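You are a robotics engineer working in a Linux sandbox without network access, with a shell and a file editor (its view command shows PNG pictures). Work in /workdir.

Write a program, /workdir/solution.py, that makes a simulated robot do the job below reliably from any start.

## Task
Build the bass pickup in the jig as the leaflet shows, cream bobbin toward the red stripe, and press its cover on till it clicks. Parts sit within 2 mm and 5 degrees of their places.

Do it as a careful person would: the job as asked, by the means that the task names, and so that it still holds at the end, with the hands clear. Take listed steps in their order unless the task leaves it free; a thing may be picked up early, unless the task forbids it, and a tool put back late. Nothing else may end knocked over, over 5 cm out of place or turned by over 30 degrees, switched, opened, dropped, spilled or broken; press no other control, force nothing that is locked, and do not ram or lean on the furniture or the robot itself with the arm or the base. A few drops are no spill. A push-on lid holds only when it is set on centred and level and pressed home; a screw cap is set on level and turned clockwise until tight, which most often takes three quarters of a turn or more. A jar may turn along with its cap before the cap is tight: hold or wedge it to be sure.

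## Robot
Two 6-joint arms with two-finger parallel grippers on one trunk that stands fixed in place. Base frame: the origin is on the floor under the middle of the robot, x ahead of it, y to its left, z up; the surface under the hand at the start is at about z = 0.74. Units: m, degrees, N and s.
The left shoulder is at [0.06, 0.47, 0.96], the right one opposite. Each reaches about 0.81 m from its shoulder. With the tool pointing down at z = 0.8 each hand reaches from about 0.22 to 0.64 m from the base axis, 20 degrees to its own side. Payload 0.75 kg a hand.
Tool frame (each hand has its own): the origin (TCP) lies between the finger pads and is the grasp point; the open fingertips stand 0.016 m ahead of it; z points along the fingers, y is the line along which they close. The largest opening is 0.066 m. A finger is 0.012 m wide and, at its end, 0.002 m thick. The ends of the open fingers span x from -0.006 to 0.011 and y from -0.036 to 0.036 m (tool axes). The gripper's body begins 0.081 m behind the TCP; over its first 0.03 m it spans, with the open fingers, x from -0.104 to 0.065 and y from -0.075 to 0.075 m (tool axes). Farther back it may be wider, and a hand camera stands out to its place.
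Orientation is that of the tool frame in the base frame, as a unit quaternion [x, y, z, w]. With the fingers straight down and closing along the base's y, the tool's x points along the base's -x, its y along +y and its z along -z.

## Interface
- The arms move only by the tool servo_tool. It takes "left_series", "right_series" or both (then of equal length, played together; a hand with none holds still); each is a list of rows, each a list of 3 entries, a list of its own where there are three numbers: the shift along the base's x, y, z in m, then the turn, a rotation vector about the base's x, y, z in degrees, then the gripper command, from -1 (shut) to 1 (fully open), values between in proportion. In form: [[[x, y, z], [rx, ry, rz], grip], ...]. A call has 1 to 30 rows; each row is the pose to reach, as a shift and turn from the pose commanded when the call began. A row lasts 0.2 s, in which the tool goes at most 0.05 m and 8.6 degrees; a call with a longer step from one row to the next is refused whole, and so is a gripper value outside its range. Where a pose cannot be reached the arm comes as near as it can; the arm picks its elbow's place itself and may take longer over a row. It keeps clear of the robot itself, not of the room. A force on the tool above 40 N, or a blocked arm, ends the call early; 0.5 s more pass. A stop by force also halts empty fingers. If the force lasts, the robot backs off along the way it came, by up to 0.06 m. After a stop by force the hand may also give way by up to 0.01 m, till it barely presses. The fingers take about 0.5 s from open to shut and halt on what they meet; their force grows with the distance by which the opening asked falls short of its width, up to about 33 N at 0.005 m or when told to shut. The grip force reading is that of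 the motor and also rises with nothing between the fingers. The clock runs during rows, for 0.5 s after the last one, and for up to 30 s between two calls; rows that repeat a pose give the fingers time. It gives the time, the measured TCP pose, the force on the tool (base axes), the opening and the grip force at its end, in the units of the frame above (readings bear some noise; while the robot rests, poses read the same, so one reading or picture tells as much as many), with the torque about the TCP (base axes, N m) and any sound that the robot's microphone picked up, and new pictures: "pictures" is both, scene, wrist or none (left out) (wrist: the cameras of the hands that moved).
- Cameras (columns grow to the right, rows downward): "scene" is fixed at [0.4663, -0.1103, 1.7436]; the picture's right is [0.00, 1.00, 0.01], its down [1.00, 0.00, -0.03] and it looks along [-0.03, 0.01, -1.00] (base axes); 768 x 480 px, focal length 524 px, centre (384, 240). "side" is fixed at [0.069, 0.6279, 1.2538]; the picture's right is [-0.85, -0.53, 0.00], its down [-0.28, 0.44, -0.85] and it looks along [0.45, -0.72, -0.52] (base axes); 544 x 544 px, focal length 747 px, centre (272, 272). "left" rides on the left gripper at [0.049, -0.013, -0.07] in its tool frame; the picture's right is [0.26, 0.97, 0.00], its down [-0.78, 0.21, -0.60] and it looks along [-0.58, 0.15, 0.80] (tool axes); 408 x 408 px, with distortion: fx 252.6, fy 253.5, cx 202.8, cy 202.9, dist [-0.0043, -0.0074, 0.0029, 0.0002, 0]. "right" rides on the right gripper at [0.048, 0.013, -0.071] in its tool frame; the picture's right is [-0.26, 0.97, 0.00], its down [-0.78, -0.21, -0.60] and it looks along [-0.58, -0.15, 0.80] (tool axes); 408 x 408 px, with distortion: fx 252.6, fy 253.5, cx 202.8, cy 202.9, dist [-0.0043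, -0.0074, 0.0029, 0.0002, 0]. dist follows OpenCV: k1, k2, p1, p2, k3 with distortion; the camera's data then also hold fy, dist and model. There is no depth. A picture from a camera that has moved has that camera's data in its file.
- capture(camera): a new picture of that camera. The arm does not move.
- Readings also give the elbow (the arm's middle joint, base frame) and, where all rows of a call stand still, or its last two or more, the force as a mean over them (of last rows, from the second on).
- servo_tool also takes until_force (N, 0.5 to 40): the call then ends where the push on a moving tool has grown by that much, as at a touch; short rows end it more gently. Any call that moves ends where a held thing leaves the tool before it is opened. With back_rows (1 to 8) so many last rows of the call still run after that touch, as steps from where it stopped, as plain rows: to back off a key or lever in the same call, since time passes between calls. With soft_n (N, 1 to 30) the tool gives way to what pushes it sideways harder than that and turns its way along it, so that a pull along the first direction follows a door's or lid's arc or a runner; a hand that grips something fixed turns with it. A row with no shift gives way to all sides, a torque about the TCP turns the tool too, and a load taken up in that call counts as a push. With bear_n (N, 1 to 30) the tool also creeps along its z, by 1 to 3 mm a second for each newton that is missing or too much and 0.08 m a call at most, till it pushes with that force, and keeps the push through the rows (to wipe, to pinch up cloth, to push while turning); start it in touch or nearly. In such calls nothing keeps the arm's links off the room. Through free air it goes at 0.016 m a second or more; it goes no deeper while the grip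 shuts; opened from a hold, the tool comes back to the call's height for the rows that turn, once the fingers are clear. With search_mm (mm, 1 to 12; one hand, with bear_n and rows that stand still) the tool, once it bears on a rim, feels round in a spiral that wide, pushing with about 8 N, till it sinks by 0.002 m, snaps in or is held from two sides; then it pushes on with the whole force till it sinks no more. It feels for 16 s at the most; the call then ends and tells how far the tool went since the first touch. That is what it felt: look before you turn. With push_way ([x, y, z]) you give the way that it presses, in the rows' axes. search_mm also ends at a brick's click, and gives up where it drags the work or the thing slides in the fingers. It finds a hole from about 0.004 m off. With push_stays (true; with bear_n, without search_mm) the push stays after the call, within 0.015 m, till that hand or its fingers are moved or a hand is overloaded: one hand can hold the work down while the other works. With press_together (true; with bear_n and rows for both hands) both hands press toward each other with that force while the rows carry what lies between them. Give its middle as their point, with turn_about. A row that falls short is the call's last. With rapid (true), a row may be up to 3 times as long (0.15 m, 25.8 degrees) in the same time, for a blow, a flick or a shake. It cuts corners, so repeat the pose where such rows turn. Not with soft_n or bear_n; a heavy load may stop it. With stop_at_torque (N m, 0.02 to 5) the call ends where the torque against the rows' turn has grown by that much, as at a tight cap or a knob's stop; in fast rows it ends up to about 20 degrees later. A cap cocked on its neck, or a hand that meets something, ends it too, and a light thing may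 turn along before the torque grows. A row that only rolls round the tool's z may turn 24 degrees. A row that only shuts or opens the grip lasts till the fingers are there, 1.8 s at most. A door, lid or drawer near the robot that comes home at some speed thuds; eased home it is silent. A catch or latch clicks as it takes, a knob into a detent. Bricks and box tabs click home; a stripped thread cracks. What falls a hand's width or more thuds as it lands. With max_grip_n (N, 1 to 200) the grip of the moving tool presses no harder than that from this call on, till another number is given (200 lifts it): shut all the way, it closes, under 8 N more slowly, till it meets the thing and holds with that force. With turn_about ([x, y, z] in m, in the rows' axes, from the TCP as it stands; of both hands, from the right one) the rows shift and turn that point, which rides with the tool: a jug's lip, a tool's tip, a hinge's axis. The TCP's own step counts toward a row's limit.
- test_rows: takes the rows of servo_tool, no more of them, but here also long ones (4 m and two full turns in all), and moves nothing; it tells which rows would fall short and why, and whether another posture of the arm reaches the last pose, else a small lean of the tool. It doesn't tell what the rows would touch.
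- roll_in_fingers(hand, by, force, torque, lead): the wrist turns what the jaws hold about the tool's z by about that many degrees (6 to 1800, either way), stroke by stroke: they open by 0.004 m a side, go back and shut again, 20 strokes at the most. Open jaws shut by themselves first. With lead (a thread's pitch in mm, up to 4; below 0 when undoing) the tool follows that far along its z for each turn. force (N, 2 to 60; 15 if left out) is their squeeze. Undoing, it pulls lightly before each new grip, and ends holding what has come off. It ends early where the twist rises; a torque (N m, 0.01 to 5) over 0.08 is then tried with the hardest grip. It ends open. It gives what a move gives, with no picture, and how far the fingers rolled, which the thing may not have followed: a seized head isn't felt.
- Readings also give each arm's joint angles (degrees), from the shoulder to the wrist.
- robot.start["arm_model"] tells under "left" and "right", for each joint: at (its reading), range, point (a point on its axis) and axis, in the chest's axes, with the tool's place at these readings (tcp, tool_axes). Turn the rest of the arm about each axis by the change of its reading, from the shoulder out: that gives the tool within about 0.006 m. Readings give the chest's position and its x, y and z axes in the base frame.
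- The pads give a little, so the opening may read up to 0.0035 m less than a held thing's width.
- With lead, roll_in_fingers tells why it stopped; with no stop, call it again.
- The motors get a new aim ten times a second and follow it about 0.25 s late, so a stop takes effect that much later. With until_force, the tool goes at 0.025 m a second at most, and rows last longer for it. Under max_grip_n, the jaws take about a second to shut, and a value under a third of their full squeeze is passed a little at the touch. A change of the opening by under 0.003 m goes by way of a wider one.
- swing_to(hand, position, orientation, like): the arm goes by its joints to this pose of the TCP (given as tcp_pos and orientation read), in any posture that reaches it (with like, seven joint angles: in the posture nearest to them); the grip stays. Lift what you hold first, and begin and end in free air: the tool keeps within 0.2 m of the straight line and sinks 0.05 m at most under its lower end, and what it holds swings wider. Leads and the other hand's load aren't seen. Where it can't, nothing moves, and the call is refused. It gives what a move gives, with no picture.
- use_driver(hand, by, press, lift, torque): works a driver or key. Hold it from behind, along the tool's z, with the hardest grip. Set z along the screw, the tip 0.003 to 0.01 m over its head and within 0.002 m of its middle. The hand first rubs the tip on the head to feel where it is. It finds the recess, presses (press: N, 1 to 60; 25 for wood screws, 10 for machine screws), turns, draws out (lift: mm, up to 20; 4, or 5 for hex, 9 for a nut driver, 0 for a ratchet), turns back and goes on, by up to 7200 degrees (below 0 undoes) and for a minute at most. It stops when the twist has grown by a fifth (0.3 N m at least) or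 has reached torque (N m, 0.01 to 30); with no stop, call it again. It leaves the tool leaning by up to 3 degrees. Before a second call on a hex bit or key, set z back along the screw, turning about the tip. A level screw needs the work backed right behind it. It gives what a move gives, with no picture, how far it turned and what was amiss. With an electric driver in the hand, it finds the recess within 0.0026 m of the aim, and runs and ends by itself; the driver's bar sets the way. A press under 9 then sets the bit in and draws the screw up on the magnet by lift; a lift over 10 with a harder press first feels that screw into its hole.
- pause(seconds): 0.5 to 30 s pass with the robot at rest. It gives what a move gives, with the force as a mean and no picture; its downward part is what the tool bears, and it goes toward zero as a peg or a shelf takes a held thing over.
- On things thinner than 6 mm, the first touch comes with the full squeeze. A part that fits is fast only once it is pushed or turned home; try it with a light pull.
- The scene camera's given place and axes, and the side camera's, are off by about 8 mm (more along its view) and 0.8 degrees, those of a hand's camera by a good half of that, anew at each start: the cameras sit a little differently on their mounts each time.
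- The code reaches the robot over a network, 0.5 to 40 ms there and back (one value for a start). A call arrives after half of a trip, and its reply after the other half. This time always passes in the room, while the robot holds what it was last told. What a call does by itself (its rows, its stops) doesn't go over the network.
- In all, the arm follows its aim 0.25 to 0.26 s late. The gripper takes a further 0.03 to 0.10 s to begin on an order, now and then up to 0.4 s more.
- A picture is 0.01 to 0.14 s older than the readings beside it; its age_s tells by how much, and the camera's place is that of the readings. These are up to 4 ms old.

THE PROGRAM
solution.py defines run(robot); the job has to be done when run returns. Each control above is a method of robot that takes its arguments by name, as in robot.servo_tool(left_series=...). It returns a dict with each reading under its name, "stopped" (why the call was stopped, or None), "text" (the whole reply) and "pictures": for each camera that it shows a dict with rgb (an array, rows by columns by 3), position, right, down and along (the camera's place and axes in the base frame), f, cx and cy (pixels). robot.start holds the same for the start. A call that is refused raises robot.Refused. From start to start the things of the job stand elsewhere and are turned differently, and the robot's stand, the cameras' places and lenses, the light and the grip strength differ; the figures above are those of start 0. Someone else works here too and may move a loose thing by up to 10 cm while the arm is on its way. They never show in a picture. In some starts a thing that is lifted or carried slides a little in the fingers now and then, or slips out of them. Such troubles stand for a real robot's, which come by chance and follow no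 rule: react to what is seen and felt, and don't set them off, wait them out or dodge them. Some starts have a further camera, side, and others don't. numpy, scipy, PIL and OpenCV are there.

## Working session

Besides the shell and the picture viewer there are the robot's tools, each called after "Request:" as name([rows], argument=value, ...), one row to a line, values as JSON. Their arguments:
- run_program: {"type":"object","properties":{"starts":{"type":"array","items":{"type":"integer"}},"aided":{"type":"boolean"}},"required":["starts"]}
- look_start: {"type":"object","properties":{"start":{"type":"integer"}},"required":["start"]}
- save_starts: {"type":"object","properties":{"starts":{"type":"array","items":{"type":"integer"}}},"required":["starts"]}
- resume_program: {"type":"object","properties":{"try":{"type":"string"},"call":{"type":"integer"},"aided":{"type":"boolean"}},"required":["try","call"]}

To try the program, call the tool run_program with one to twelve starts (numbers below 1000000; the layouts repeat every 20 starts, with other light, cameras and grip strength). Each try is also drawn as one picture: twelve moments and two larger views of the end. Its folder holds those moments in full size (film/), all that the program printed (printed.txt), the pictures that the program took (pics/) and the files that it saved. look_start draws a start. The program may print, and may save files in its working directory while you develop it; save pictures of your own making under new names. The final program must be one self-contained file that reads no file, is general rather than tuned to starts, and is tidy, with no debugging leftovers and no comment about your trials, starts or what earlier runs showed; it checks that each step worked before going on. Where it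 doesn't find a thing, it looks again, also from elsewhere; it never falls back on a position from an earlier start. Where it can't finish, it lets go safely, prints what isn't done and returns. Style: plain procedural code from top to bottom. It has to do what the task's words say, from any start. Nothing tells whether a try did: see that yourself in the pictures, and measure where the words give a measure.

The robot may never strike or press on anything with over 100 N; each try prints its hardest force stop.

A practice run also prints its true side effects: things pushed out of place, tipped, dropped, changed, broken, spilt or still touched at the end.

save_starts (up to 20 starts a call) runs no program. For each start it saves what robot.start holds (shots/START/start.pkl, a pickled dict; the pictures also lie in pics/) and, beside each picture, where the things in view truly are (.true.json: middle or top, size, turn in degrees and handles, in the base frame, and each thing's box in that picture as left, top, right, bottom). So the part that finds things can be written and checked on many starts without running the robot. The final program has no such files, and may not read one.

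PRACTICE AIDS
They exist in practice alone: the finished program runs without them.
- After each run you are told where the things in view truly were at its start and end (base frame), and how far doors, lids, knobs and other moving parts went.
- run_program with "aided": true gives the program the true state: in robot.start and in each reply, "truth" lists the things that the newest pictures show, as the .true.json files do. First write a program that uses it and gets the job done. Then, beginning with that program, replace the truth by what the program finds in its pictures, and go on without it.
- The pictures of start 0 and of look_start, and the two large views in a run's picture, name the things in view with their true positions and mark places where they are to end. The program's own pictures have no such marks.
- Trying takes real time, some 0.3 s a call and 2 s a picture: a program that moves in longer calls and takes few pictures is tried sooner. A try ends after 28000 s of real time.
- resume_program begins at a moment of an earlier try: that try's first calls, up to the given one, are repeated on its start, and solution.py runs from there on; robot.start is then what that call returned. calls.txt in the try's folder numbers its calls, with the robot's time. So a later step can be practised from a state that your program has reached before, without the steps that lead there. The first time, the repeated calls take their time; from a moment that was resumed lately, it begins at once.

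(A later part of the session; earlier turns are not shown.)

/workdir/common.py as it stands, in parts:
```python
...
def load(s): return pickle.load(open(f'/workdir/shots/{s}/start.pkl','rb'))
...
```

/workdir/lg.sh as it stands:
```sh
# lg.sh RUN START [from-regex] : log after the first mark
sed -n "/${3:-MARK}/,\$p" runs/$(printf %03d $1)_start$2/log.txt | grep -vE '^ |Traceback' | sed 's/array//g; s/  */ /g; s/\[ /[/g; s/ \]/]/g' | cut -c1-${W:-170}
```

```bash
cd /workdir && cat src/i_handle.py src/j_main.py dbg.py off.py sv.py common.py
```

```text
# ---------------------------------------------------------------- picking and placing

SQUEEZE = 25.0
RESTING = (3, 3, 0.3, 0.15, 0.15, 3)


def levelled(pose, height):
    return flat(*pose[:2, 3], height, yaw_of(pose))


def fit_rings(view, guess, radius):
    """Fits the face and the chamfer of a pole's top, either of which may show."""
    ticks = np.arange(-radius, radius + 0.1, 0.6)
    matches = [fit(view, POLE_RINGS, guess @ shift(x, y), (1, 1, 0.1, 0.01, 0.01, 0.01), (2, 1.5, 1.5))
               for x in ticks for y in ticks]
    return max(matches, key=lambda match: match.weight[0, 0] + match.weight[1, 1])


def locate(view, thing):
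    """Measures a loose thing near where it's thought to be."""
    shape = thing.shape
    guess = sweep(view, shape, inv(view.pose) @ thing.pose, 10, (0,) if shape.round else np.linspace(-6, 6, 5))
    if shape.round:
        match = fit(view, shape, guess, (4, 4, 0.1, 0.01, 0.01, 0.01), (6, 6))
        match.pose, match.share = fit_rings(view, match.pose, 0.6).pose, match.share + 0.15
    else:
        match = fit(view, shape, guess, RESTING)
        tilted = fit(view, shape, guess, (4, 4, 4, 8 if shape.size[1] > 20 else 0.2, 8, 4), (10, 8, 5, 3, 2.5))
        match = tilted if tilted.share > match.share + 0.15 else match
    dbg_fit("locate " + thing.kind, view, [(shape, match.pose)], match, to_six(inv(thing.pose) @ view.pose @ match.pose))  #DBG
    if match.share < 0.5:
        raise Trouble(f"the {thing.kind} isn't where it was")
    thing.pose = view.pose @ match.pose


def track(view, things):
    """Sets the poses of things that sit together to what this view shows."""
    arm, base = view.arm, things[0]
    if arm.held:
        view = behind(view, [apply(inv(arm.mount) @ arm.hold, box_corners(0, 0, *arm.held.shape.size))], 2)
    whole = joined(things, base.pose, view)
    guess = inv(view.pose) @ levelled(base.pose, TABLE + JIG_TOP * (base.kind != "jig"))
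    match = fit(view, whole, sweep(view, whole, guess, 3), RESTING, (4, 3, 2, 2))
    change = view.pose @ match.pose @ inv(base.pose)
    dbg_fit("track", view, [(whole, match.pose)], match, to_six(inv(guess) @ match.pose))  #DBG
    if match.found > 20:
        for thing in things:
            thing.pose = change @ thing.pose


def check_grip(arm):
    if abs(arm.width + 1 - arm.held.shape.size[1]) > 2.5:
        raise Trouble(f"the {arm.held.kind} isn't between the fingers")


def pick(arm, thing, grasp):
    arm.opening = WIDE
    travel(arm, shift(z=40) @ thing.pose @ grasp)
    locate(hand_view(arm), thing)
    goal, top = thing.pose @ grasp, thing.shape.size[2] - thing.shape.grip_height
    arm.opening = reach_opening(thing)
    glide(arm, [shift(z=top + 7) @ goal], 10)
    settle(arm, shift(z=top) @ goal, 1.5, (-1, 8))
    glide(arm, [shift(z=4) @ goal], 4)
    if thing.kind == "base plate":
        lower(arm, shift(z=-1.5) @ goal, 0.2)
    else:
        settle(arm, goal, 0.5 if thing.shape.round else 0.8, (-1.3, 1.3))
    set_opening(arm, 0, max_grip_n=SQUEEZE)
    arm.held, arm.hold, thing.state = thing, inv(arm.tool) @ thing.pose, "held"
    dbg_print("gripped", arm.width, cell.reply[arm.hand + "_grasp_force"], to_six(grasp @ arm.hold))  #DBG
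    arm.hold[1, 3] = 0
    check_grip(arm)
    glide(arm, [shift(z=15) @ arm.tool], 5)


def measure_hold(view):
    """Measures how the held thing sits in the fingers. It slides and pivots in their plane more than across it."""
    arm, shape = view.arm, view.arm.held.shape
    guess = inv(arm.mount) @ arm.hold
    if shape.round:
        match = fit_rings(view, guess, 1.2)
    else:
        match = max((fit(view, shape, guess @ shift(x) @ spin(1, pitch), (2, 0.5, 0.7, 1, 3, 1), (8, 5, 3, 2.5, 2))
                     for x, pitch in ((0, 0), (4, 0), (-4, 0), (0, 7), (0, -7))), key=lambda match: match.share)
    dbg_fit("hold " + arm.held.kind, view, [(POLE_RINGS if shape.round else shape, match.pose)], match, to_six(inv(guess) @ match.pose))  #DBG
    arm.hold = arm.mount @ match.pose


def wiggle(arm, size, bear):
    """Shakes the hand about while it bears down."""
    centre = arm.joints + REST_LEAD + arm.bias
    centre[1] = arm.joints[1] + bear
    play(arm, [link_frames(arm.hand, centre + size * np.sin(np.pi * row / 20) * np.sin(row * np.array([1.3, 0, 0, 0.9, 1.1, 1.7]))
                           * (0.3, 0, 0, 1, 1, 1))[-1] for row in range(1, 21)])


def insert(arm, rim, depth):
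    """Lowers the held thing from where it meets the rim of its place, feeling about where it catches."""
    settle(arm, rim, 0.25, (0.6, 3.5), arm.held.shape.size[0] / 2, 20)
    goal = shift(z=-depth) @ rim
    lower(arm, goal)
    for size in (0.8, 1.2, 1.6, 2.0):
        if height_over(arm, goal) > 1.2:
            wiggle(arm, size, 0.6)
            dbg_print("wiggle", size, tip_error(arm, goal))  #DBG
    return height_over(arm, goal) < 1.2


def let_go(arm):
    thing = arm.held
    thing.pose, thing.state, arm.held = arm.tool @ arm.hold, "loose", None
    steer(arm, arm.tool, REST_LEAD[1])
    set_opening(arm, thing.shape.size[1] + 4)
    glide(arm, [shift(z=25) @ arm.tool], 5)


def seat(arm, base, place, rim, floor):
    """Sets the held thing into its place on a base. It meets the rim that far up; the fingers can go down to the floor."""
    thing, stack = arm.held, cell.built or [base]
    travel(arm, shift(z=rim + 25) @ base.pose @ place @ inv(arm.hold))
    for last in (False, True):
        view = hand_view(arm)
        check_grip(arm)
        measure_hold(view)
        track(view, stack)
        goal = base.pose @ shift(z=rim) @ place @ inv(arm.hold)
        if not last:
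            glide(arm, [shift(z=8) @ goal], 6)
            settle(arm, goal, 1.0, (1.5, 5))
    lowest = min(apply(inv(base.pose) @ goal, finger_points(arm.width))[:, 2])
    dbg_print("insert", min(rim, lowest - floor), insert(arm, goal, min(rim, lowest - floor)))
    view = hand_view(arm)  #DBG
    measure_hold(view)  #DBG
    track(view, stack)  #DBG
    dbg_print("rel", to_six(inv(base.pose @ place) @ arm.tool @ arm.hold))  #DBG
    let_go(arm)
    set_opening(arm, WIDE)
    view = hand_view(arm)
    track(behind(view, [apply(inv(view.pose), hull_of(thing))], 2), stack)
    guess = inv(view.pose) @ base.pose @ shift(*place[:3, 3])
    match = fit_rings(view, guess, 1.2) if thing.shape.round else fit(view, thing.shape, guess, (2, 2, 2, 1, 2, 2))
    dbg_fit("seated " + thing.kind, view, [(thing.shape, match.pose)], match, to_six(inv(guess) @ match.pose))  #DBG
    thing.pose, thing.state = view.pose @ fit(view, thing.shape, guess, (1, 1, 0.01, 0.01, 0.01, 1)).pose, "built"
    cell.built.append(thing)


def set_down(arm, place):
    goal = place @ inv(arm.hold)
    travel(arm, shift(z=25) @ goal)
    glide(arm, [shift(z=6) @ goal], 6)
    lower(arm, shift(z=-2) @ goal, 0.1)
    let_go(arm)


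def bring(thing, base, offset, rim, floor):
    for _ in range(3):
        dbg_mark(thing.kind)  #DBG
        arm, grasp, end, final = plan_carry(thing, base.pose @ offset)
        place = inv(base.pose) @ end
        pick(arm, thing, grasp)
        if final:
            return seat(arm, base, place, rim, floor)
        set_down(arm, end)


# ---------------------------------------------------------------- the job

def prepare():
    views = calibrate()
    cell.ground, cell.sides, cell.leaflet = spot_surroundings(views)
    survey([views], COUNTS)


def run(robot):
    vars(cell).update(robot=robot, arms={hand: make_arm(hand) for hand in ("left", "right")}, things=[], built=[],
                      ground=MAP[..., 0] < 640, sides=(-450, 300), leaflet=(585, -1000, 1000))
    note_reply(robot.start)
    for arm in cell.arms.values():
        lose_step(arm)
    if not dbg_resume():  #DBG
        prepare()
    steps = [("base plate", "jig", shift(z=JIG_TOP), 4, JIG_TOP), ("ferrite bar", "base plate", shift(z=1.8), 6, 1.8),
             ("spacer", "base plate", shift(0, -18.3, 1.8), 6, 1.8), ("spacer", "base plate", shift(0, 18.3, 1.8), 6, 1.8),
             ("black bobbin", "base plate", shift(0, -11.2, 7.8), 7.7, 7.8), ("cream bobbin", "base plate", shift(0, 11.2, 7.8), 7.7, 20.3)]
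    steps += [(kind, base, shift(POLE_PITCH * i, 0, -6), 18.5, 12.5)
              for kind, base in (("silver pole", "black bobbin"), ("gold pole", "cream bobbin")) for i in range(-2, 3)]
    for kind, base, *how in steps[len(cell.built):DBG_STEPS]:
        loose = [thing for thing in things_of(kind) if thing.state == "loose"]
        bring(min(loose, key=lambda thing: thing.pose[1, 3]), things_of(base)[0], *how)

# ---- development only
import pickle, traceback, time, base64, zlib
np.set_printoptions(suppress=True, linewidth=220, precision=2)
_D = SimpleNamespace(calls=-1, log=open('log.txt', 'w'), n=0, views=[], truth=None, steer=[])
def dbg_print(*a):
    print(f"[{_D.calls} t{cell.reply['time']:.0f}]", *a, file=_D.log, flush=True)
def dbg_count():
    _D.calls += 1
def dbg_reply(r):
    _D.calls += 1
    if r.get('truth'): _D.truth = r['truth']
    extra = [l for l in r['text'].split('\n') if not l.startswith(('time', 'left', 'right', 'chest', 'picture'))] if _D.calls else []
    if extra or r.get('stopped'): dbg_print('TEXT', r.get('stopped'), [e[:200] for e in extra][:4])
def dbg_steer(arm, goal, step, lead, before):
    _D.steer.append((_D.calls, arm.hand, step, lead, before, arm.joints, tip_error(arm, goal), arm.bias, cell.reply[arm.hand + '_wrist_force']))
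    dbg_print('  st', tip_error(arm, goal), 'z%.1f' % (tip_of(arm.tool)[2] - TABLE), 'lead', lead[1:3], 'Fz', cell.reply[arm.hand + '_wrist_force'][2])
def dbg_fit(tag, view, items, match, off=''):
    _D.n += 1
    dbg_print(f'#{_D.n}', tag, f'{match.found}/{match.seen}', off)
    _D.views.append((_D.n, tag, view.lens, view.pose, np.packbits(view.hidden), [(s.edges.astype(np.float32), s.size, s.round, M) for s, M in items], (_D.truth, getattr(view, 'joints', None), view.arm.hand, {k: v for k, v in cell.reply.items() if k not in ('pictures', 'truth', 'text')})))
def dbg_survey(sets):
    for v in sum(sets, []): dbg_fit('survey', v, [(t.shape, inv(v.pose) @ t.pose) for t in cell.things], SimpleNamespace(found=0, seen=0))
    dbg_print('survey', *[f'{t.kind[:6]}({t.pose[0,3]:.0f},{t.pose[1,3]:.0f},{yaw_of(t.pose):.0f}):{t.score:.2f}' for t in cell.things if t.state == 'loose'])
def dbg_cal(sightings, marks):
    for arm in cell.arms.values(): dbg_print('cal', arm.hand, arm.offsets, arm.base, to_six(inv(make_arm(arm.hand).mount) @ arm.mount))
    R = np.array([to_six(inv(true_pose(v.arm, v.joints) @ v.arm.mount @ s) @ m.pose) for v, m, s, r in sightings])
    dbg_print('cal resid', len(R), abs(R).max(0), R.std(0), [to_six(m.pose)[[0, 1, 5]] for m in marks])
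def dbg_mark(tag):
    dbg_print('MARK', tag)
    pickle.dump({k: v for k, v in vars(cell).items() if k not in ('robot', 'reply')}, open(f'state{_D.calls}.pkl', 'wb'))
def dbg_resume():
    if not DBG_STATE or cell.reply['time'] < 1: return False
    vars(cell).update(pickle.loads(zlib.decompress(base64.b64decode(DBG_STATE))))
    for t in cell.things: t.shape = SHAPES[t.kind]
    for a in cell.arms.values():
        for k, v in vars(make_arm(a.hand)).items(): vars(a).setdefault(k, v)
    note_reply(cell.reply); _D.calls = DBG_CALL
    return True
_run = run
def run(robot):
    try: _run(robot)
    except Exception: dbg_print(traceback.format_exc()); print(traceback.format_exc()[-400:])
    dbg_mark('end')
    pickle.dump(_D.views, open('views.pkl', 'wb')); pickle.dump(_D.steer, open('steer.pkl', 'wb'))
from sv import *
import glob as _g
def setup(run,s,fresh=False,call=None):
    fs=sorted(_g.glob(rdir(run,s)+'/state*.pkl'),key=lambda f:int(f.split('state')[-1][:-4]))
    vars(cell).update(pickle.load(open(fs[0] if call is None else rdir(run,s)+f'/state{call}.pkl','rb')))
    for t in cell.things: t.shape=SHAPES.get(t.kind,t.shape)
    if fresh: vars(cell).update(arms={h:make_arm(h) for h in('left','right')},things=[],built=[],ground=MAP[...,0]<640,sides=(-450,300),leaflet=(585,-1000,1000))
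    V=views(run,s)
    for v in V.values(): v.arm=cell.arms[v.hand];vars(v.arm).setdefault("joints",v.joints);v.width=v.reply[v.hand+'_width']*1000
    return V
def uniq(V,pat):
    out={}
    for v in V.values():
        if re.match(pat,v.tag): out.setdefault(v.reply['time'] if v.tag not in('fingers','survey','cal') else v.joints.tobytes(),v)
    return list(out.values())
import lib
for k in ('dbg_fit','dbg_survey','dbg_print','dbg_cal','dbg_mark'): setattr(lib,k,lambda *a:0)
# sv.py RUN START 'regex or a-b or n,n' cols scale [crop x0,y0,x1,y1]
from lib import *
import sys,re
def views(run,s):
    out={}
    for n,tag,lens,pose,hid,items,tr in rlog(run,s,'views.pkl'):
        v=make_view(lens);v.pose=pose;v.hidden=np.unpackbits(hid)[:v.hidden.size].reshape(v.hidden.shape);v.tag=tag;v.truth,v.joints,v.hand,v.reply=tr
        v.items=[(SimpleNamespace(edges=e.astype(float),size=sz,round=r),M) for e,sz,r,M in items];out[n]=v
    return out
if __name__=='__main__':
    V=views(int(sys.argv[1]),sys.argv[2]);a=sys.argv[3];k=float(sys.argv[5])
    if re.fullmatch(r'[\d,-]+',a): ns=[n for p in a.split(',') for n in range(int(p.split('-')[0]),int(p.split('-')[-1])+1) if n in V]
    else: ns=[n for n in V if re.match(a,V[n].tag)]
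    x0,y0,x1,y1=[int(k*int(t)) for t in (sys.argv[6] if len(sys.argv)>6 else '0,0,408,408').split(',')]
    ims=[]
    for n in ns:
        v=V[n];im=drawfit(v,v.items,k,.75)
        ims.append((im if im.shape[0]==im.shape[1] else cv2.resize(im,(int(408*k),)*2,interpolation=cv2.INTER_AREA))[y0:y1,x0:x1])
    sheet('a',ims,int(sys.argv[4]),1,[f'{n} {V[n].tag}' for n in ns])
import pickle, json, numpy as np, cv2
from PIL import Image
def load(s): return pickle.load(open(f'/workdir/shots/{s}/start.pkl','rb'))
def truth(s): return json.load(open(f'/workdir/shots/{s}/pics/000_scene.true.json'))['things']
def save(n,a): Image.fromarray(np.clip(a,0,255).astype(np.uint8)).save(f'/workdir/v/{n}.png')
def up(a,k,m=cv2.INTER_CUBIC): return cv2.resize(a,None,fx=k,fy=k,interpolation=m)
def proj(c,P):
    d=np.asarray(P,float)-c['position']
    z=d@c['along']; x=d@c['right']/z; y=d@c['down']/z
    if 'dist' in c:
        k1,k2,p1,p2,k3=c['dist']; r=x*x+y*y; s=1+k1*r+k2*r*r+k3*r**3
        x,y=x*s+2*p1*x*y+p2*(r+2*x*x), y*s+p1*(r+2*y*y)+2*p2*x*y
    return np.stack([c['f']*x+c['cx'],c.get('fy',c['f'])*y+c['cy']],-1)
def rect(c,z,x0=0.25,x1=0.72,y0=-0.52,y1=0.42,res=0.0018):
    xs=np.arange(x1,x0,-res); ys=np.arange(y1,y0,-res)
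    X,Y=np.meshgrid(xs,ys,indexing='ij')
    uv=proj(c,np.stack([X,Y,X*0+z],-1)).astype(np.float32)
    return cv2.remap(c['rgb'],uv[...,0]-.5,uv[...,1]-.5,cv2.INTER_CUBIC)
def sheet(name,ims,cols=3,k=1.0,labels=None):
    ims=[up(a,k) if k!=1 else a.copy() for a in ims]
    if labels:
        for a,l in zip(ims,labels): cv2.putText(a,str(l),(4,16),0,.5,(255,255,0),1)
    while len(ims)%cols: ims.append(ims[0]*0)
    save(name,np.vstack([np.hstack(ims[i:i+cols]) for i in range(0,len(ims),cols)]))
def rlog(run,n='log.pkl'):
    import glob
    return pickle.load(open(glob.glob(f'/workdir/runs/{run:03d}_*')[0]+'/'+n,'rb'))
def bytag(run): return {l['tag']:l for l in rlog(run)}
def pic(l): return l['r']['pictures'][l['h']]
def gam(a,g=0.6): return (255*(a/255.)**g).astype(np.uint8)
def plot(name,series,w=1500,h=170):
    out=[]
    for lab,ys in series:
        a=np.full((h,w,3),255,np.uint8);ys=[np.asarray(y,float) for y in ys];lo=min(np.nanmin(y) for y in ys);hi=max(np.nanmax(y) for y in ys)+1e-9
        for y,col in zip(ys,[(0,0,200),(220,0,0),(0,150,0),(200,140,0),(150,0,150),(0,150,150)]):
            P=np.c_[np.linspace(50,w-5,len(y)),h-8-(y-lo)/(hi-lo)*(h-16)];P=P[np.isfinite(P[:,1])]
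            cv2.polylines(a,[(P*16).astype(np.int32)],False,col,1,cv2.LINE_AA,4)
        if lo<0<hi: z=int(h-8+lo/(hi-lo)*(h-16)); a[z,50::3]=150
        for t,y in((f'{hi:.2f}',14),(f'{lo:.2f}',h-6),(lab,h//2)): cv2.putText(a,t,(2,y),0,.42,(0,0,0),1)
        a[-1]=0;out.append(a)
    save(name,np.vstack(out))
def scat(name,items,cols=3,w=500,h=330):
    out=[]
    for lab,sets in items:
        a=np.full((h,w,3),255,np.uint8);X=np.concatenate([s[0] for s in sets]);Y=np.concatenate([s[1] for s in sets])
        x0,x1,y0,y1=X.min(),X.max()+1e-9,Y.min(),Y.max()+1e-9
        fx=lambda x:int(10+(x-x0)/(x1-x0)*(w-20));fy=lambda y:int(h-10-(y-y0)/(y1-y0)*(h-20))
        cv2.line(a,(fx(0),0),(fx(0),h),(200,200,200));cv2.line(a,(0,fy(0)),(w,fy(0)),(200,200,200))
        for (xs,ys),col in zip(sets,[(0,0,200),(220,0,0),(0,150,0),(200,140,0),(150,0,150),(0,150,150)]):
            for x,y in zip(xs,ys): cv2.circle(a,(fx(x),fy(y)),1,col,-1)
        cv2.putText(a,f'{lab} x[{x0:.2f},{x1:.2f}] y[{y0:.2f},{y1:.2f}]',(4,14),0,.45,(0,0,0),1);a[-1]=0;a[:,-1]=0;out.append(a)
    sheet(name,out,cols)
def rdir(run,s='*'):
    import glob
    return sorted(glob.glob(f'/workdir/runs/{run:03d}_start{s}' ) or glob.glob(f'/workdir/runs/{run:03d}_*'))[0]
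def rlog(run,s='*',n='log.pkl'): return pickle.load(open(rdir(run,s)+'/'+n,'rb'))
```

```bash
cd /workdir && cat lib.py; ls runs/023_start3 runs/023_start3/film; ls start0/pics; python -c "
import json;d=json.load(open('shots/3/pics/000_scene.true.json'));print(d.keys());
for t in d['things']: print(t)" | cut -c1-260
```

```text
import glob as _g
for _f in sorted(_g.glob('/workdir/src/*.py')): exec(compile(open(_f).read(),_f,'exec'))
from common import *
np.set_printoptions(suppress=True,linewidth=200,precision=2)
def drawfit(view,items,k=2,g=1):
    a=np.ascontiguousarray(gam(cv2.resize(view.lens['rgb'],None,fx=k,fy=k,interpolation=cv2.INTER_CUBIC),g))
    for sh,M in items:
        E=showing_edges(sh,M);uv,n=edge_pixels(view,E,M);q,_,vis,ok=seek_edges(view,E,M,2.5)
        for p,pq,o,v in zip(uv,q,ok,vis):
            if v: cv2.circle(a,tuple(int(round(16*((t+.5)*k-.5))) for t in p),12,(0,255,0) if o and norm(p-pq)<.8 else (0,80,255),-1,cv2.LINE_AA,4)
    return a
runs/023_start3:
calls.txt
film
film.png
log.txt
pics
printed.txt
solution.py
state145.pkl
state200.pkl
state244.pkl
state305.pkl
state330.pkl
state395.pkl
state444.pkl
state488.pkl
state532.pkl
state87.pkl
steer.pkl
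views.pkl

runs/023_start3/film:
00_0s.png
01_25s.png
02_52s.png
03_105s.png
04_132s.png
05_191s.png
06_238s.png
07_296s.png
08_366s.png
09_458s.png
10_563s.png
11_671s.png
000_left.json
000_left.png
000_right.json
000_right.png
000_scene.json
000_scene.png
000_side.json
000_side.png
dict_keys(['time_s', 'things'])
{'name': 'pickup base plate', 'centre': [0.395, -0.305, 0.762], 'size': [0.102, 0.049, 0.016], 'yaw': -81.0, 'tilt': 0, 'foot_top_z': [0.754, 0.769], 'box': [224, 206, 279, 240]}
{'name': 'ferrite bar', 'centre': [0.456, -0.295, 0.757], 'size': [0.088, 0.012, 0.006], 'yaw': -81.0, 'tilt': 0, 'foot_top_z': [0.754, 0.76], 'box': [218, 238, 261, 258]}
{'name': 'spacer strip', 'centre': [0.491, -0.29, 0.757], 'size': [0.088, 0.004, 0.006], 'yaw': -81.0, 'tilt': 0, 'foot_top_z': [0.754, 0.76], 'box': [212, 256, 253, 272]}
{'name': 'spacer strip', 'centre': [0.522, -0.285, 0.757], 'size': [0.088, 0.004, 0.006], 'yaw': -81.0, 'tilt': 0, 'foot_top_z': [0.754, 0.76], 'box': [205, 270, 247, 287]}
{'name': 'cream bobbin', 'centre': [0.471, 0.057, 0.746], 'size': [0.096, 0.021, 0.013], 'yaw': -16.0, 'tilt': 0, 'foot_top_z': [0.74, 0.753], 'box': [369, 319, 409, 360]}
{'name': 'gold pole piece', 'centre': [0.568, 0.022, 0.752], 'size': [0.01, 0.009, 0.024], 'yaw': -80.0, 'tilt': 0, 'foot_top_z': [0.74, 0.763]}
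{'name': 'gold pole piece', 'centre': [0.29, -0.12, 0.752], 'size': [0.01, 0.009, 0.024], 'yaw': -165.0, 'tilt': 0, 'foot_top_z': [0.74, 0.763], 'box': [353, 216, 358, 224]}
{'name': 'gold pole piece', 'centre': [0.446, 0.183, 0.752], 'size': [0.01, 0.009, 0.024], 'yaw': 165.0, 'tilt': 0, 'foot_top_z': [0.74, 0.763]}
{'name': 'gold pole piece', 'centre': [0.305, -0.04, 0.752], 'size': [0.01, 0.009, 0.024], 'yaw': -30.0, 'tilt': 0, 'foot_top_z': [0.74, 0.763]}
{'name': 'gold pole piece', 'centre': [0.439, 0.105, 0.752], 'size': [0.01, 0.009, 0.024], 'yaw': -60.0, 'tilt': 0, 'foot_top_z': [0.74, 0.763]}
{'name': 'black bobbin', 'centre': [0.549, 0.211, 0.746], 'size': [0.096, 0.021, 0.013], 'yaw': 44.0, 'tilt': 0, 'foot_top_z': [0.74, 0.753], 'box': [428, 389, 453, 440]}
{'name': 'silver pole piece', 'centre': [0.564, 0.116, 0.752], 'size': [0.01, 0.009, 0.024], 'yaw': -106.0, 'tilt': 0, 'foot_top_z': [0.74, 0.763]}
{'name': 'silver pole piece', 'centre': [0.296, 0.152, 0.752], 'size': [0.01, 0.009, 0.024], 'yaw': -92.0, 'tilt': 0, 'foot_top_z': [0.74, 0.763]}
{'name': 'silver pole piece', 'centre': [0.45, 0.21, 0.752], 'size': [0.01, 0.009, 0.024], 'yaw': 36.0, 'tilt': 0, 'foot_top_z': [0.74, 0.763]}
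{'name': 'silver pole piece', 'centre': [0.282, 0.049, 0.752], 'size': [0.01, 0.009, 0.024], 'yaw': -101.0, 'tilt': 0, 'foot_top_z': [0.74, 0.763]}
{'name': 'silver pole piece', 'centre': [0.369, -0.041, 0.752], 'size': [0.01, 0.009, 0.024], 'yaw': 35.0, 'tilt': 0, 'foot_top_z': [0.74, 0.763]}
```

```bash
cd /workdir && ./lg.sh 23 3 | grep -v ' st ' | head -120
```

```text
[87 t164] MARK base plate
[87 t164] plan base plate 2.5 right [3. 0. 16. 0. -0. 0.] [478. -86. 758. 0. 0. -90.] True
[91 t196] #87 locate base plate 136/145 [-0.4 0.02 0.44 -0.03 -0.03 0.05]
[101 t205] gripped 48.0 21.2 [0.24 -0.43 2.31 -0.1 -0.07 0.28]
[106 t214] #88 hold base plate 115/127 [-0.1 -0.03 0.11 0.11 -0.13 0.02]
[106 t214] #89 track 26/29 [0.38 -0.29 0.24 -0. -0.04 -0.11]
[115 t221] #90 hold base plate 111/127 [-0.14 0.01 0.18 -0.06 0.01 -0.04]
[115 t221] #91 track 88/88 [-0.22 0.07 -0.03 0.04 0.05 0.13]
[137 t238] insert 1.3568540684907902 True
[139 t239] #92 hold base plate 105/127 [0.15 -0.05 -0.11 -0.15 0.04 -0.04]
[139 t239] #93 track 81/95 [-0.12 -0.05 0.12 0.05 0.03 -0.07]
[139 t239] rel [0.85 -1.24 1.96 -0.63 -0.03 0.05]
[145 t244] #94 track 107/121 [0.25 -0.05 -0.01 0.08 -0.03 0.03]
[145 t244] #95 seated base plate 119/140 [-0.31 0.44 -0.04 -0.3 0.29 0.08]
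[145 t244] MARK ferrite bar
[145 t244] plan ferrite bar 1.8 right [7. 0. 16. 0. 12. 0.] [478. -86. 760. -0. 0. -90.] True
[149 t252] #96 locate ferrite bar 82/96 [-0.35 0.04 0.25 0.01 -0.01 -0.06]
[160 t261] gripped 10.6 20.9 [0.14 0.34 1. 0.11 0.17 0.02]
[165 t270] #97 hold ferrite bar 54/61 [0.01 -0.04 -0.46 -0.54 -1.45 0.11]
[165 t270] #98 track 56/75 [0.41 0.11 0.17 -0. -0.03 0.05]
[170 t274] #99 hold ferrite bar 30/61 [-0.1 0.08 0.53 0.14 -1.49 0.42]
[170 t274] #100 track 56/70 [0.04 -0.02 0.04 -0.01 -0.03 -0.]
[192 t289] insert 4.666098104818112 True
[194 t290] #101 hold ferrite bar 25/61 [-0. 0.13 0.66 -0.1 0.29 -0.71]
[194 t290] #102 track 51/69 [-0.12 -0.53 0.16 -0. -0.02 -0.29]
[194 t290] rel [-0.14 0.07 1.65 -0.08 0.01 -0.47]
[200 t296] #103 track 103/132 [-0.1 0.38 0.38 -0.03 0.03 0.27]
[200 t296] #104 seated ferrite bar 28/96 [0.27 -0.01 1.92 -0.09 0.42 -0.11]
[200 t296] MARK spacer
[200 t296] plan spacer 1.7 right [7. 0. 16. 0. 12. 0.] [496. -86. 760. -0. -0. -90.] True
[204 t304] #105 locate spacer 90/90 [-0.81 0.13 0.08 0.03 -0. -0.01]
[212 t310] gripped 2.8 20.7 [0.67 0.23 -1.54 -0.22 0.2 -0.13]
[217 t319] #106 hold spacer 40/40 [-1.52 -0.46 -0.12 -0.43 -5.95 0.73]
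[217 t319] #107 track 75/123 [0.17 0.19 0.02 -0.03 -0.02 -0.1]
[224 t324] #108 hold spacer 40/40 [0.04 -0. -0.06 -0.3 -0.21 0.]
[224 t324] #109 track 80/111 [-0.29 -0.55 0.27 0.01 0. 0.44]
[236 t333] insert 6 True
[238 t334] #110 hold spacer 40/40 [-0.24 0.04 0.02 0.23 -6.31 -0.04]
[238 t334] #111 track 65/96 [-0.61 -0.46 0.06 -0.01 -0. -0.35]
[238 t334] rel [-0.97 -0.73 -0.81 0.29 -6.73 0.51]
[244 t340] #112 track 97/214 [0.02 0.04 0.44 -0. 0.03 -0.05]
[244 t340] #113 seated spacer 90/90 [-0.35 0.67 -0.13 0.12 0.31 -0.16]
[244 t340] MARK spacer
[244 t340] plan spacer 1.7 right [7. 0. 16. 0. 12. 0.] [460. -87. 760. -0. -0. -90.] True
[248 t348] #114 locate spacer 90/90 [-1.36 0.63 0.07 0.01 -0. -0.03]
[253 t353] gripped 2.8 20.9 [-0.86 1.26 0.29 0.25 0.29 -0.27]
[258 t362] #115 hold spacer 40/40 [-0.27 -0.24 -0.11 -0.7 -6.97 0.48]
[258 t362] #116 track 55/167 [0.45 -0.47 0.1 0.02 -0. 0.03]
[266 t368] #117 hold spacer 40/40 [0.06 0.01 -0.03 -0.12 0.04 -0.13]
[266 t368] #118 track 49/156 [-0.26 -0.32 0.11 0.03 -0. 0.08]
[295 t392] wiggle 0.8 [-0.95 -1.67 -2.43 0.1 0.11 0.32]
[296 t397] wiggle 1.2 [-1.39 -2.49 -1.64 0.01 -0.01 0.75]
[297 t401] wiggle 1.6 [-1.31 -3.31 -0.31 -0.1 -0.14 0.94]
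[297 t401] insert 5.11789521598265 True
[299 t402] #119 hold spacer 40/40 [0.46 -0.22 0.06 0.2 -0.68 -0.89]
[299 t402] #120 track 50/144 [0.69 0.06 0.21 0.03 -0.02 -0.09]
[299 t402] rel [-2.12 1.19 1.16 0.05 -0.6 -1.76]
[305 t408] #121 track 115/300 [0.16 -0.07 0.14 0.01 0.05 0.08]
[305 t408] #122 seated spacer 88/90 [0.34 -0.77 0.09 -0.27 -0.4 -2.05]
[305 t408] MARK black bobbin
[305 t408] plan black bobbin 6.7 left [7. 0. 24. 0. 12. 0.] [360. 0. 740. 0. 0. 180.] False
[309 t420] #123 locate black bobbin 146/164 [-0.44 -0.34 0.01 0.01 0.02 0.1]
[316 t426] gripped 20.8 20.5 [-0.01 0.71 -0.95 -0. 0.17 0.18]
[330 t447] MARK black bobbin
[330 t447] plan black bobbin 0.9 right [7. 0. 24. 0. 12. 0.] [490. -85. 766. -0. -0. -90.] True
[336 t461] #124 locate black bobbin 147/164 [0.17 -0.18 0.12 -0. 0.05 0.03]
[343 t467] gripped 21.0 21.0 [0.26 0.59 -0.36 -0.04 -0. 0.02]
[349 t482] #125 hold black bobbin 97/146 [-0.52 0.04 0.01 -0.12 0.4 -0.01]
[349 t482] #126 track 54/86 [0.31 0.91 0.25 -0.01 -0.02 0.07]
[356 t487] #127 hold black bobbin 82/146 [0.03 0.04 -0.13 0. -0.03 -0.02]
[356 t487] #128 track 53/114 [-0.06 -0.18 0.24 -0.01 0. 1.]
[387 t510] insert 7.7 True
[389 t511] #129 hold black bobbin 78/147 [0.05 -0.05 0.4 -0.07 0.09 -0.41]
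[389 t511] #130 track 49/125 [-0.44 0.05 0.21 -0.01 -0.01 -1.05]
[389 t511] rel [-0.8 0.14 1.22 -0.25 0.14 0.43]
[395 t517] #131 track 100/227 [0.26 0.04 0.36 0.01 0.01 0.89]
[395 t517] #132 seated black bobbin 78/164 [0.57 -0.12 2.57 -0.13 -0.96 -0.71]
[395 t517] MARK cream bobbin
[395 t517] plan cream bobbin 4.8 left [22. 0. 22. 0. 34. 0.] [467. -86. 766. 0. 0. 91.] True
[400 t529] #133 locate cream bobbin 164/164 [0.63 0.05 0.21 0. -0. -0.02]
[408 t536] gripped 20.8 21.3 [-0.2 -0.46 0.92 -0.15 0.31 -0.04]
[414 t552] #134 hold cream bobbin 112/136 [0.59 -0.12 0.14 0. -0.08 0.2]
[414 t552] #135 track 64/82 [0.07 -0.13 0.22 -0.01 0.05 -0.2]
[419 t555] #136 hold cream bobbin 119/136 [0.01 -0.05 0.06 -0.18 0. -0.02]
[419 t555] #137 track 54/62 [0.18 0.06 0.27 -0.02 0.06 -0.04]
[436 t568] insert 2.0647165856086644 True
[438 t569] #138 hold cream bobbin 124/140 [0.49 0. -0.51 -0.15 -2.47 -0.13]
[438 t569] #139 track 53/57 [-0.63 -0.48 0.3 -0.02 0.06 -0.15]
[438 t569] rel [0.12 0.07 4.99 0.13 -2.21 0.03]
[444 t574] #140 track 96/128 [0.22 2.09 0.77 -0.05 0.09 -0.18]
[444 t574] #141 seated cream bobbin 159/164 [-0.26 -0.08 3.85 -0.01 -3.72 -0.27]
[444 t574] MARK silver pole
[444 t574] plan silver pole 0.6 right [0. 6. 27. -8. 8. 90.] [488. -119. 761. 0. -0. -135.] True
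[448 t584] #142 locate silver pole 25/30 [-0.01 0.49 -0. -0. 0. 0.]
[459 t593] gripped 8.4 21.2 [0.12 0.01 0.89 0.12 0.02 -0.02]
[464 t600] #143 hold silver pole 15/21 [0.03 -0.26 -0. -0. -0. 0.]
[464 t600] #144 track 154/197 [0.16 -0.02 0.74 -0.02 0.01 0.]
[470 t605] #145 hold silver pole 16/21 [0.1 -0.08 -0. -0. -0. 0.]
[470 t605] #146 track 118/170 [-0.16 0.04 0.79 -0.02 0.01 -0.16]
[480 t613] insert 10.096872169148277 True
[482 t614] #147 hold silver pole 17/20 [-0.1 0.01 -0. -0. -0. -0.]
[482 t614] #148 track 118/156 [-0.22 -0.24 0.89 -0.01 0.04 0.2]
[482 t614] rel [0.6 -0.47 7.75 -0.34 0.03 -0.11]
[488 t619] #149 track 150/207 [0.22 -0.04 0.58 -0.03 -0. -0.05]
[488 t619] #150 seated silver pole 29/48 [-0.32 -0.23 -0. -0. -0. 0.]
[488 t619] MARK silver pole
[488 t619] plan silver pole 0.5 right [-6. 0. 27. -16. 0. 179.] [488. -102. 760. -0. -0. 135.] True
[493 t632] #151 locate silver pole 24/30 [0.26 -0.58 -0.01 -0. -0. -0.]
[498 t637] gripped 8.4 21.3 [-0.62 0.59 0.93 0.19 -0.13 0.41]
[504 t650] #152 hold silver pole 16/19 [0.93 -0.05 0. -0. -0. -0.]
[504 t650] #153 track 164/224 [-0.06 0.23 0.95 -0.01 -0.04 0.]
[515 t658] #154 hold silver pole 17/20 [0.03 0.18 0. 0. -0. -0.]
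[515 t658] #155 track 88/189 [-0.19 -0.09 0.41 0.01 0.02 0.08]
[524 t664] insert 10.057878461419246 True
[526 t665] #156 hold silver pole 17/19 [0.01 -0.04 -0. -0. -0. -0.]
[526 t665] #157 track 109/174 [0.07 -0.12 0.67 -0. -0.01 0.05]
[526 t665] rel [0.46 0.74 7.79 0.5 -0.06 -0.1]
[532 t671] #158 track 171/240 [-0.07 0. 0.84 -0.03 -0.05 0.07]
[532 t671] #159 seated silver pole 33/48 [-0.23 -0.27 -0. 0. -0. 0.]
[532 t671] MARK end
```

```bash
cd /workdir && rm -f v/a.png; python sv.py 23 3 '90,100,108,109,113,122' 3 1.5
```

```text
(no output)
```

View /workdir/v/a.png

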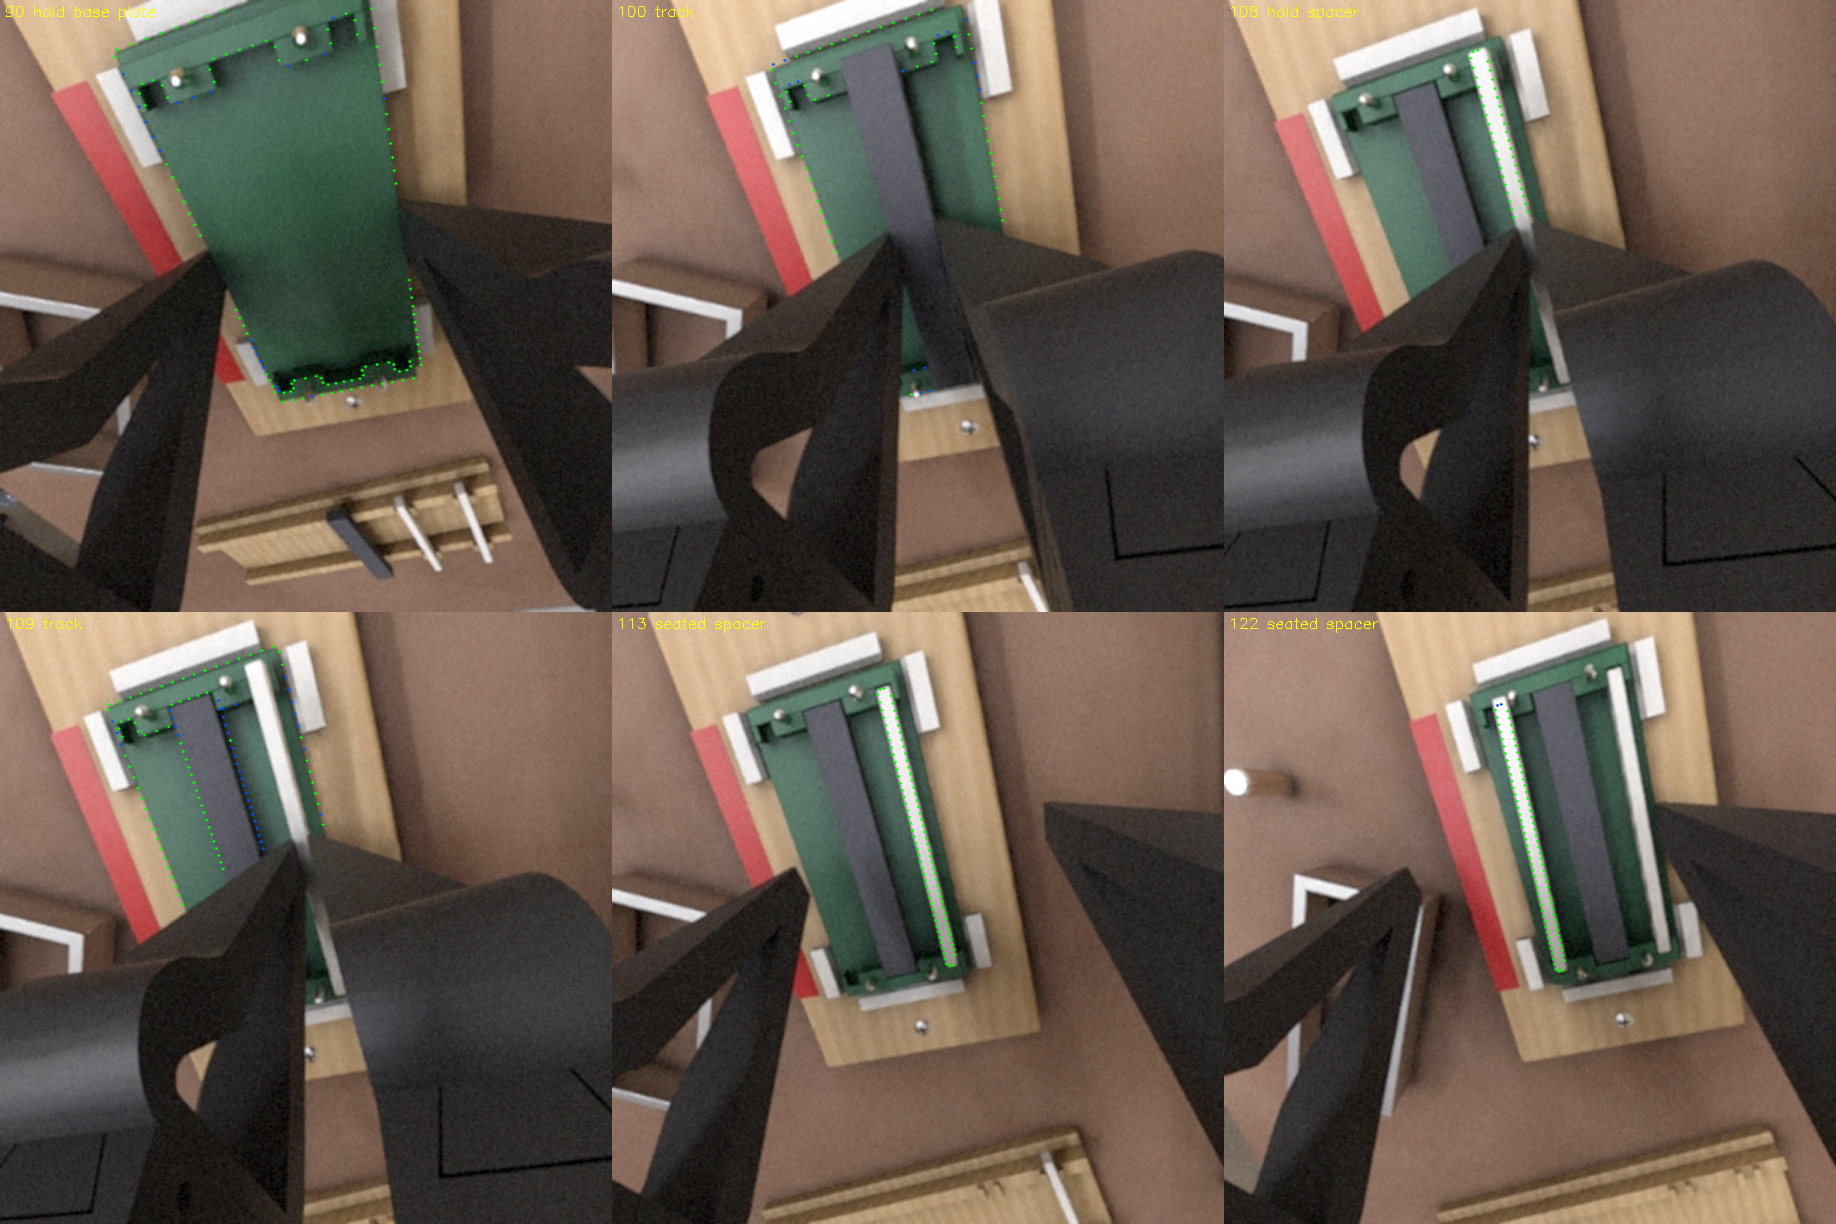

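View /workdir/start0/pics/000_scene.png

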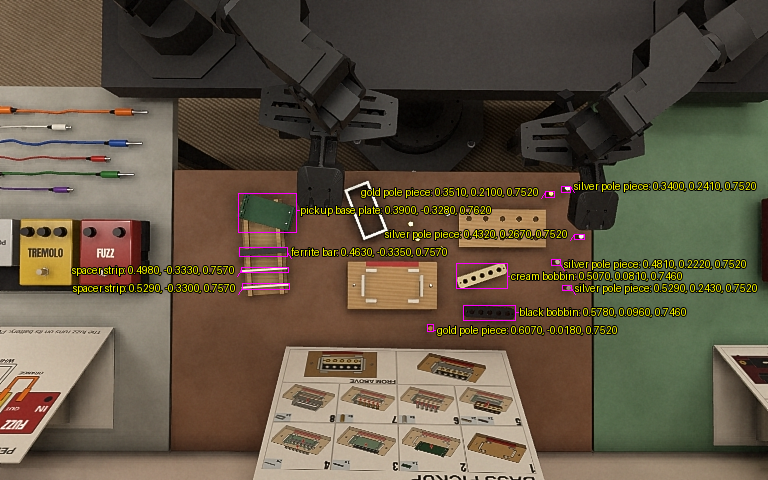

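```bash
cd /workdir && W=110 ./lg.sh 23 3 | sed -n '/#109/,/#110/p;/#118/,/#119/p' | cut -d']' -f2- 
```

```text
 #109 track 80/111 [-0.29 -0.55 0.27 0.01 0. 0.44]
 st [0.33 -0.12 -0.59 0.32 0.04 0.14] z31.4 lead [-1.15 -0.54] Fz -0.4
 st [-0.31 -0.03 -0.52 0.33 0.21 0.12] z31.3 lead [-1.15 -0.54] Fz -0.7
 st [-0.37 -0.15 -0.38 0.37 0.19 0.18] z30.2 lead [-0.35 0.25] Fz 1.4
 st [0.27 0.19 -1. 0.45 0.07 0.15] z29.7 lead [-0.34 -0.53] Fz 1.3
 st [-0.01 0.06 -1.43 0.46 0.19 0.11] z29.6 lead [-0.33 -0.55] Fz 1.7
 st [-0.56 0.17 -0.19 0.44 0.29 0.21] z28.3 lead [-0.08 -0.55] Fz 1.5
 st [-0.16 -0.39 0.09 0.33 0.31 -0.06] z26.7 lead [-0.07 -0.56] Fz 2.1
 st [0.25 -0.24 -0.9 0.3 0.05 0.03] z26.1 lead [-0.06 -0.56] Fz 3.6
 st [-0.5 -0.6 -1.42 0.2 0.24 0.17] z26.0 lead [-0.05 -0.55] Fz 2.5
 st [-0.4 -0.57 -1.3 0.21 0.31 -0.11] z25.8 lead [0.2 -0.56] Fz 3.8
 st [0.26 -0.36 0.01 0.32 0.14 -0.15] z24.3 lead [0.45 -0.56] Fz 4.7
 st [0.39 -0.03 1.13 0.42 0.05 -0.21] z21.7 lead [0.46 -0.55] Fz 5.2
 insert 6 True
 #110 hold spacer 40/40 [-0.24 0.04 0.02 0.23 -6.31 -0.04]
 #118 track 49/156 [-0.26 -0.32 0.11 0.03 -0. 0.08]
 st [0.24 -0.19 -0.45 0.21 -0.05 0.34] z29.2 lead [-1.15 -0.47] Fz 1.1
 st [0.24 0. -0.5 0.29 -0.06 0.27] z29.2 lead [-1.15 -0.46] Fz 0.1
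 st [0.51 -0.17 -0.99 0.35 -0.19 0.15] z29.7 lead [-1.15 -0.45] Fz 0.2
 st [0.47 -0.4 -1.17 0.33 -0.18 0.13] z29.9 lead [-1.15 -0.4] Fz 0.9
 st [0.05 -0.7 -0.93 0.21 -0.08 0.25] z29.7 lead [-1.15 0.37] Fz 1.2
 st [0.61 0.18 -0.29 0.42 -0.07 -0.06] z29.0 lead [-1.15 -0.34] Fz -0.2
 st [0.4 0.16 -0.4 0.47 0.01 -0.05] z29.1 lead [-1.15 -0.36] Fz 0.0
 st [0.36 0.12 -0.39 0.48 -0.01 -0.06] z29.1 lead [-1.15 -0.36] Fz 1.2
 st [0.26 -0. -0.38 0.46 0.05 -0.06] z29.1 lead [-1.15 -0.34] Fz -0.9
 st [0.26 -0.09 -0.39 0.45 0.06 -0.06] z29.1 lead [-1.15 -0.35] Fz 0.6
 st [0.26 -0.09 -0.39 0.45 0.06 -0.06] z29.1 lead [-1.15 -0.35] Fz 0.2
 st [0.26 -0.16 -0.39 0.49 0.11 -0.12] z29.1 lead [-1.15 -0.35] Fz -0.2
 st [0.23 -0.93 -0.54 0.22 0.09 -0.16] z29.3 lead [-1.15 -0.34] Fz 0.3
 st [0.17 -0.95 -0.56 0.2 0.08 -0.12] z29.3 lead [-1.15 -0.34] Fz 0.2
 st [0.23 -0.7 -0.55 0.28 0.07 -0.2] z29.3 lead [-1.15 -0.34] Fz 0.2
 st [0.34 -0.44 -0.53 0.37 0.06 -0.27] z29.3 lead [-1.15 -0.34] Fz 0.3
 st [-0.31 -0.45 -0.56 0.37 0.04 0.28] z29.3 lead [-1.15 -0.33] Fz 1.0
 st [-0.03 -0.32 -0.42 0.45 0.08 0.12] z29.1 lead [-1.15 -0.32] Fz 0.4
 st [-0.03 -0.21 -0.41 0.51 0.12 0.05] z29.1 lead [-1.15 -0.33] Fz 0.8
 st [-0.31 -0.56 0.12 0.1 0.18 -0.08] z27.5 lead [-0.35 0.54] Fz 1.8
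 st [-0.49 -0.41 -1.2 0.09 0.25 -0.05] z27.2 lead [-0.34 -0.36] Fz 2.2
 st [0.04 -0.23 -0.03 0.16 0.13 -0.02] z25.7 lead [-0.09 -0.38] Fz 3.6
 st [0.04 -0.37 -1. 0.18 0.09 -0.03] z25.2 lead [-0.08 -0.4] Fz 4.9
 st [0.18 -0.61 -0.54 0.2 0.07 -0.04] z24.3 lead [-0.07 -0.37] Fz 4.7
 st [-0.04 -0.59 -1.29 0.19 0.13 -0.02] z24.1 lead [-0.06 -0.36] Fz 4.7
 st [-0.24 -0.69 -1.4 0.16 0.19 0.] z24.0 lead [0.19 -0.36] Fz 8.2
 st [-0.21 -0.72 -1.55 0.11 0.13 -0.02] z24.0 lead [0.44 -0.37] Fz 9.9
 st [-0.21 -0.71 -1.41 0.11 0.12 -0.02] z23.9 lead [0.6 -0.36] Fz 10.9
 wiggle 0.8 [-0.95 -1.67 -2.43 0.1 0.11 0.32]
 wiggle 1.2 [-1.39 -2.49 -1.64 0.01 -0.01 0.75]
 wiggle 1.6 [-1.31 -3.31 -0.31 -0.1 -0.14 0.94]
 insert 5.11789521598265 True
 #119 hold spacer 40/40 [0.46 -0.22 0.06 0.2 -0.68 -0.89]
```

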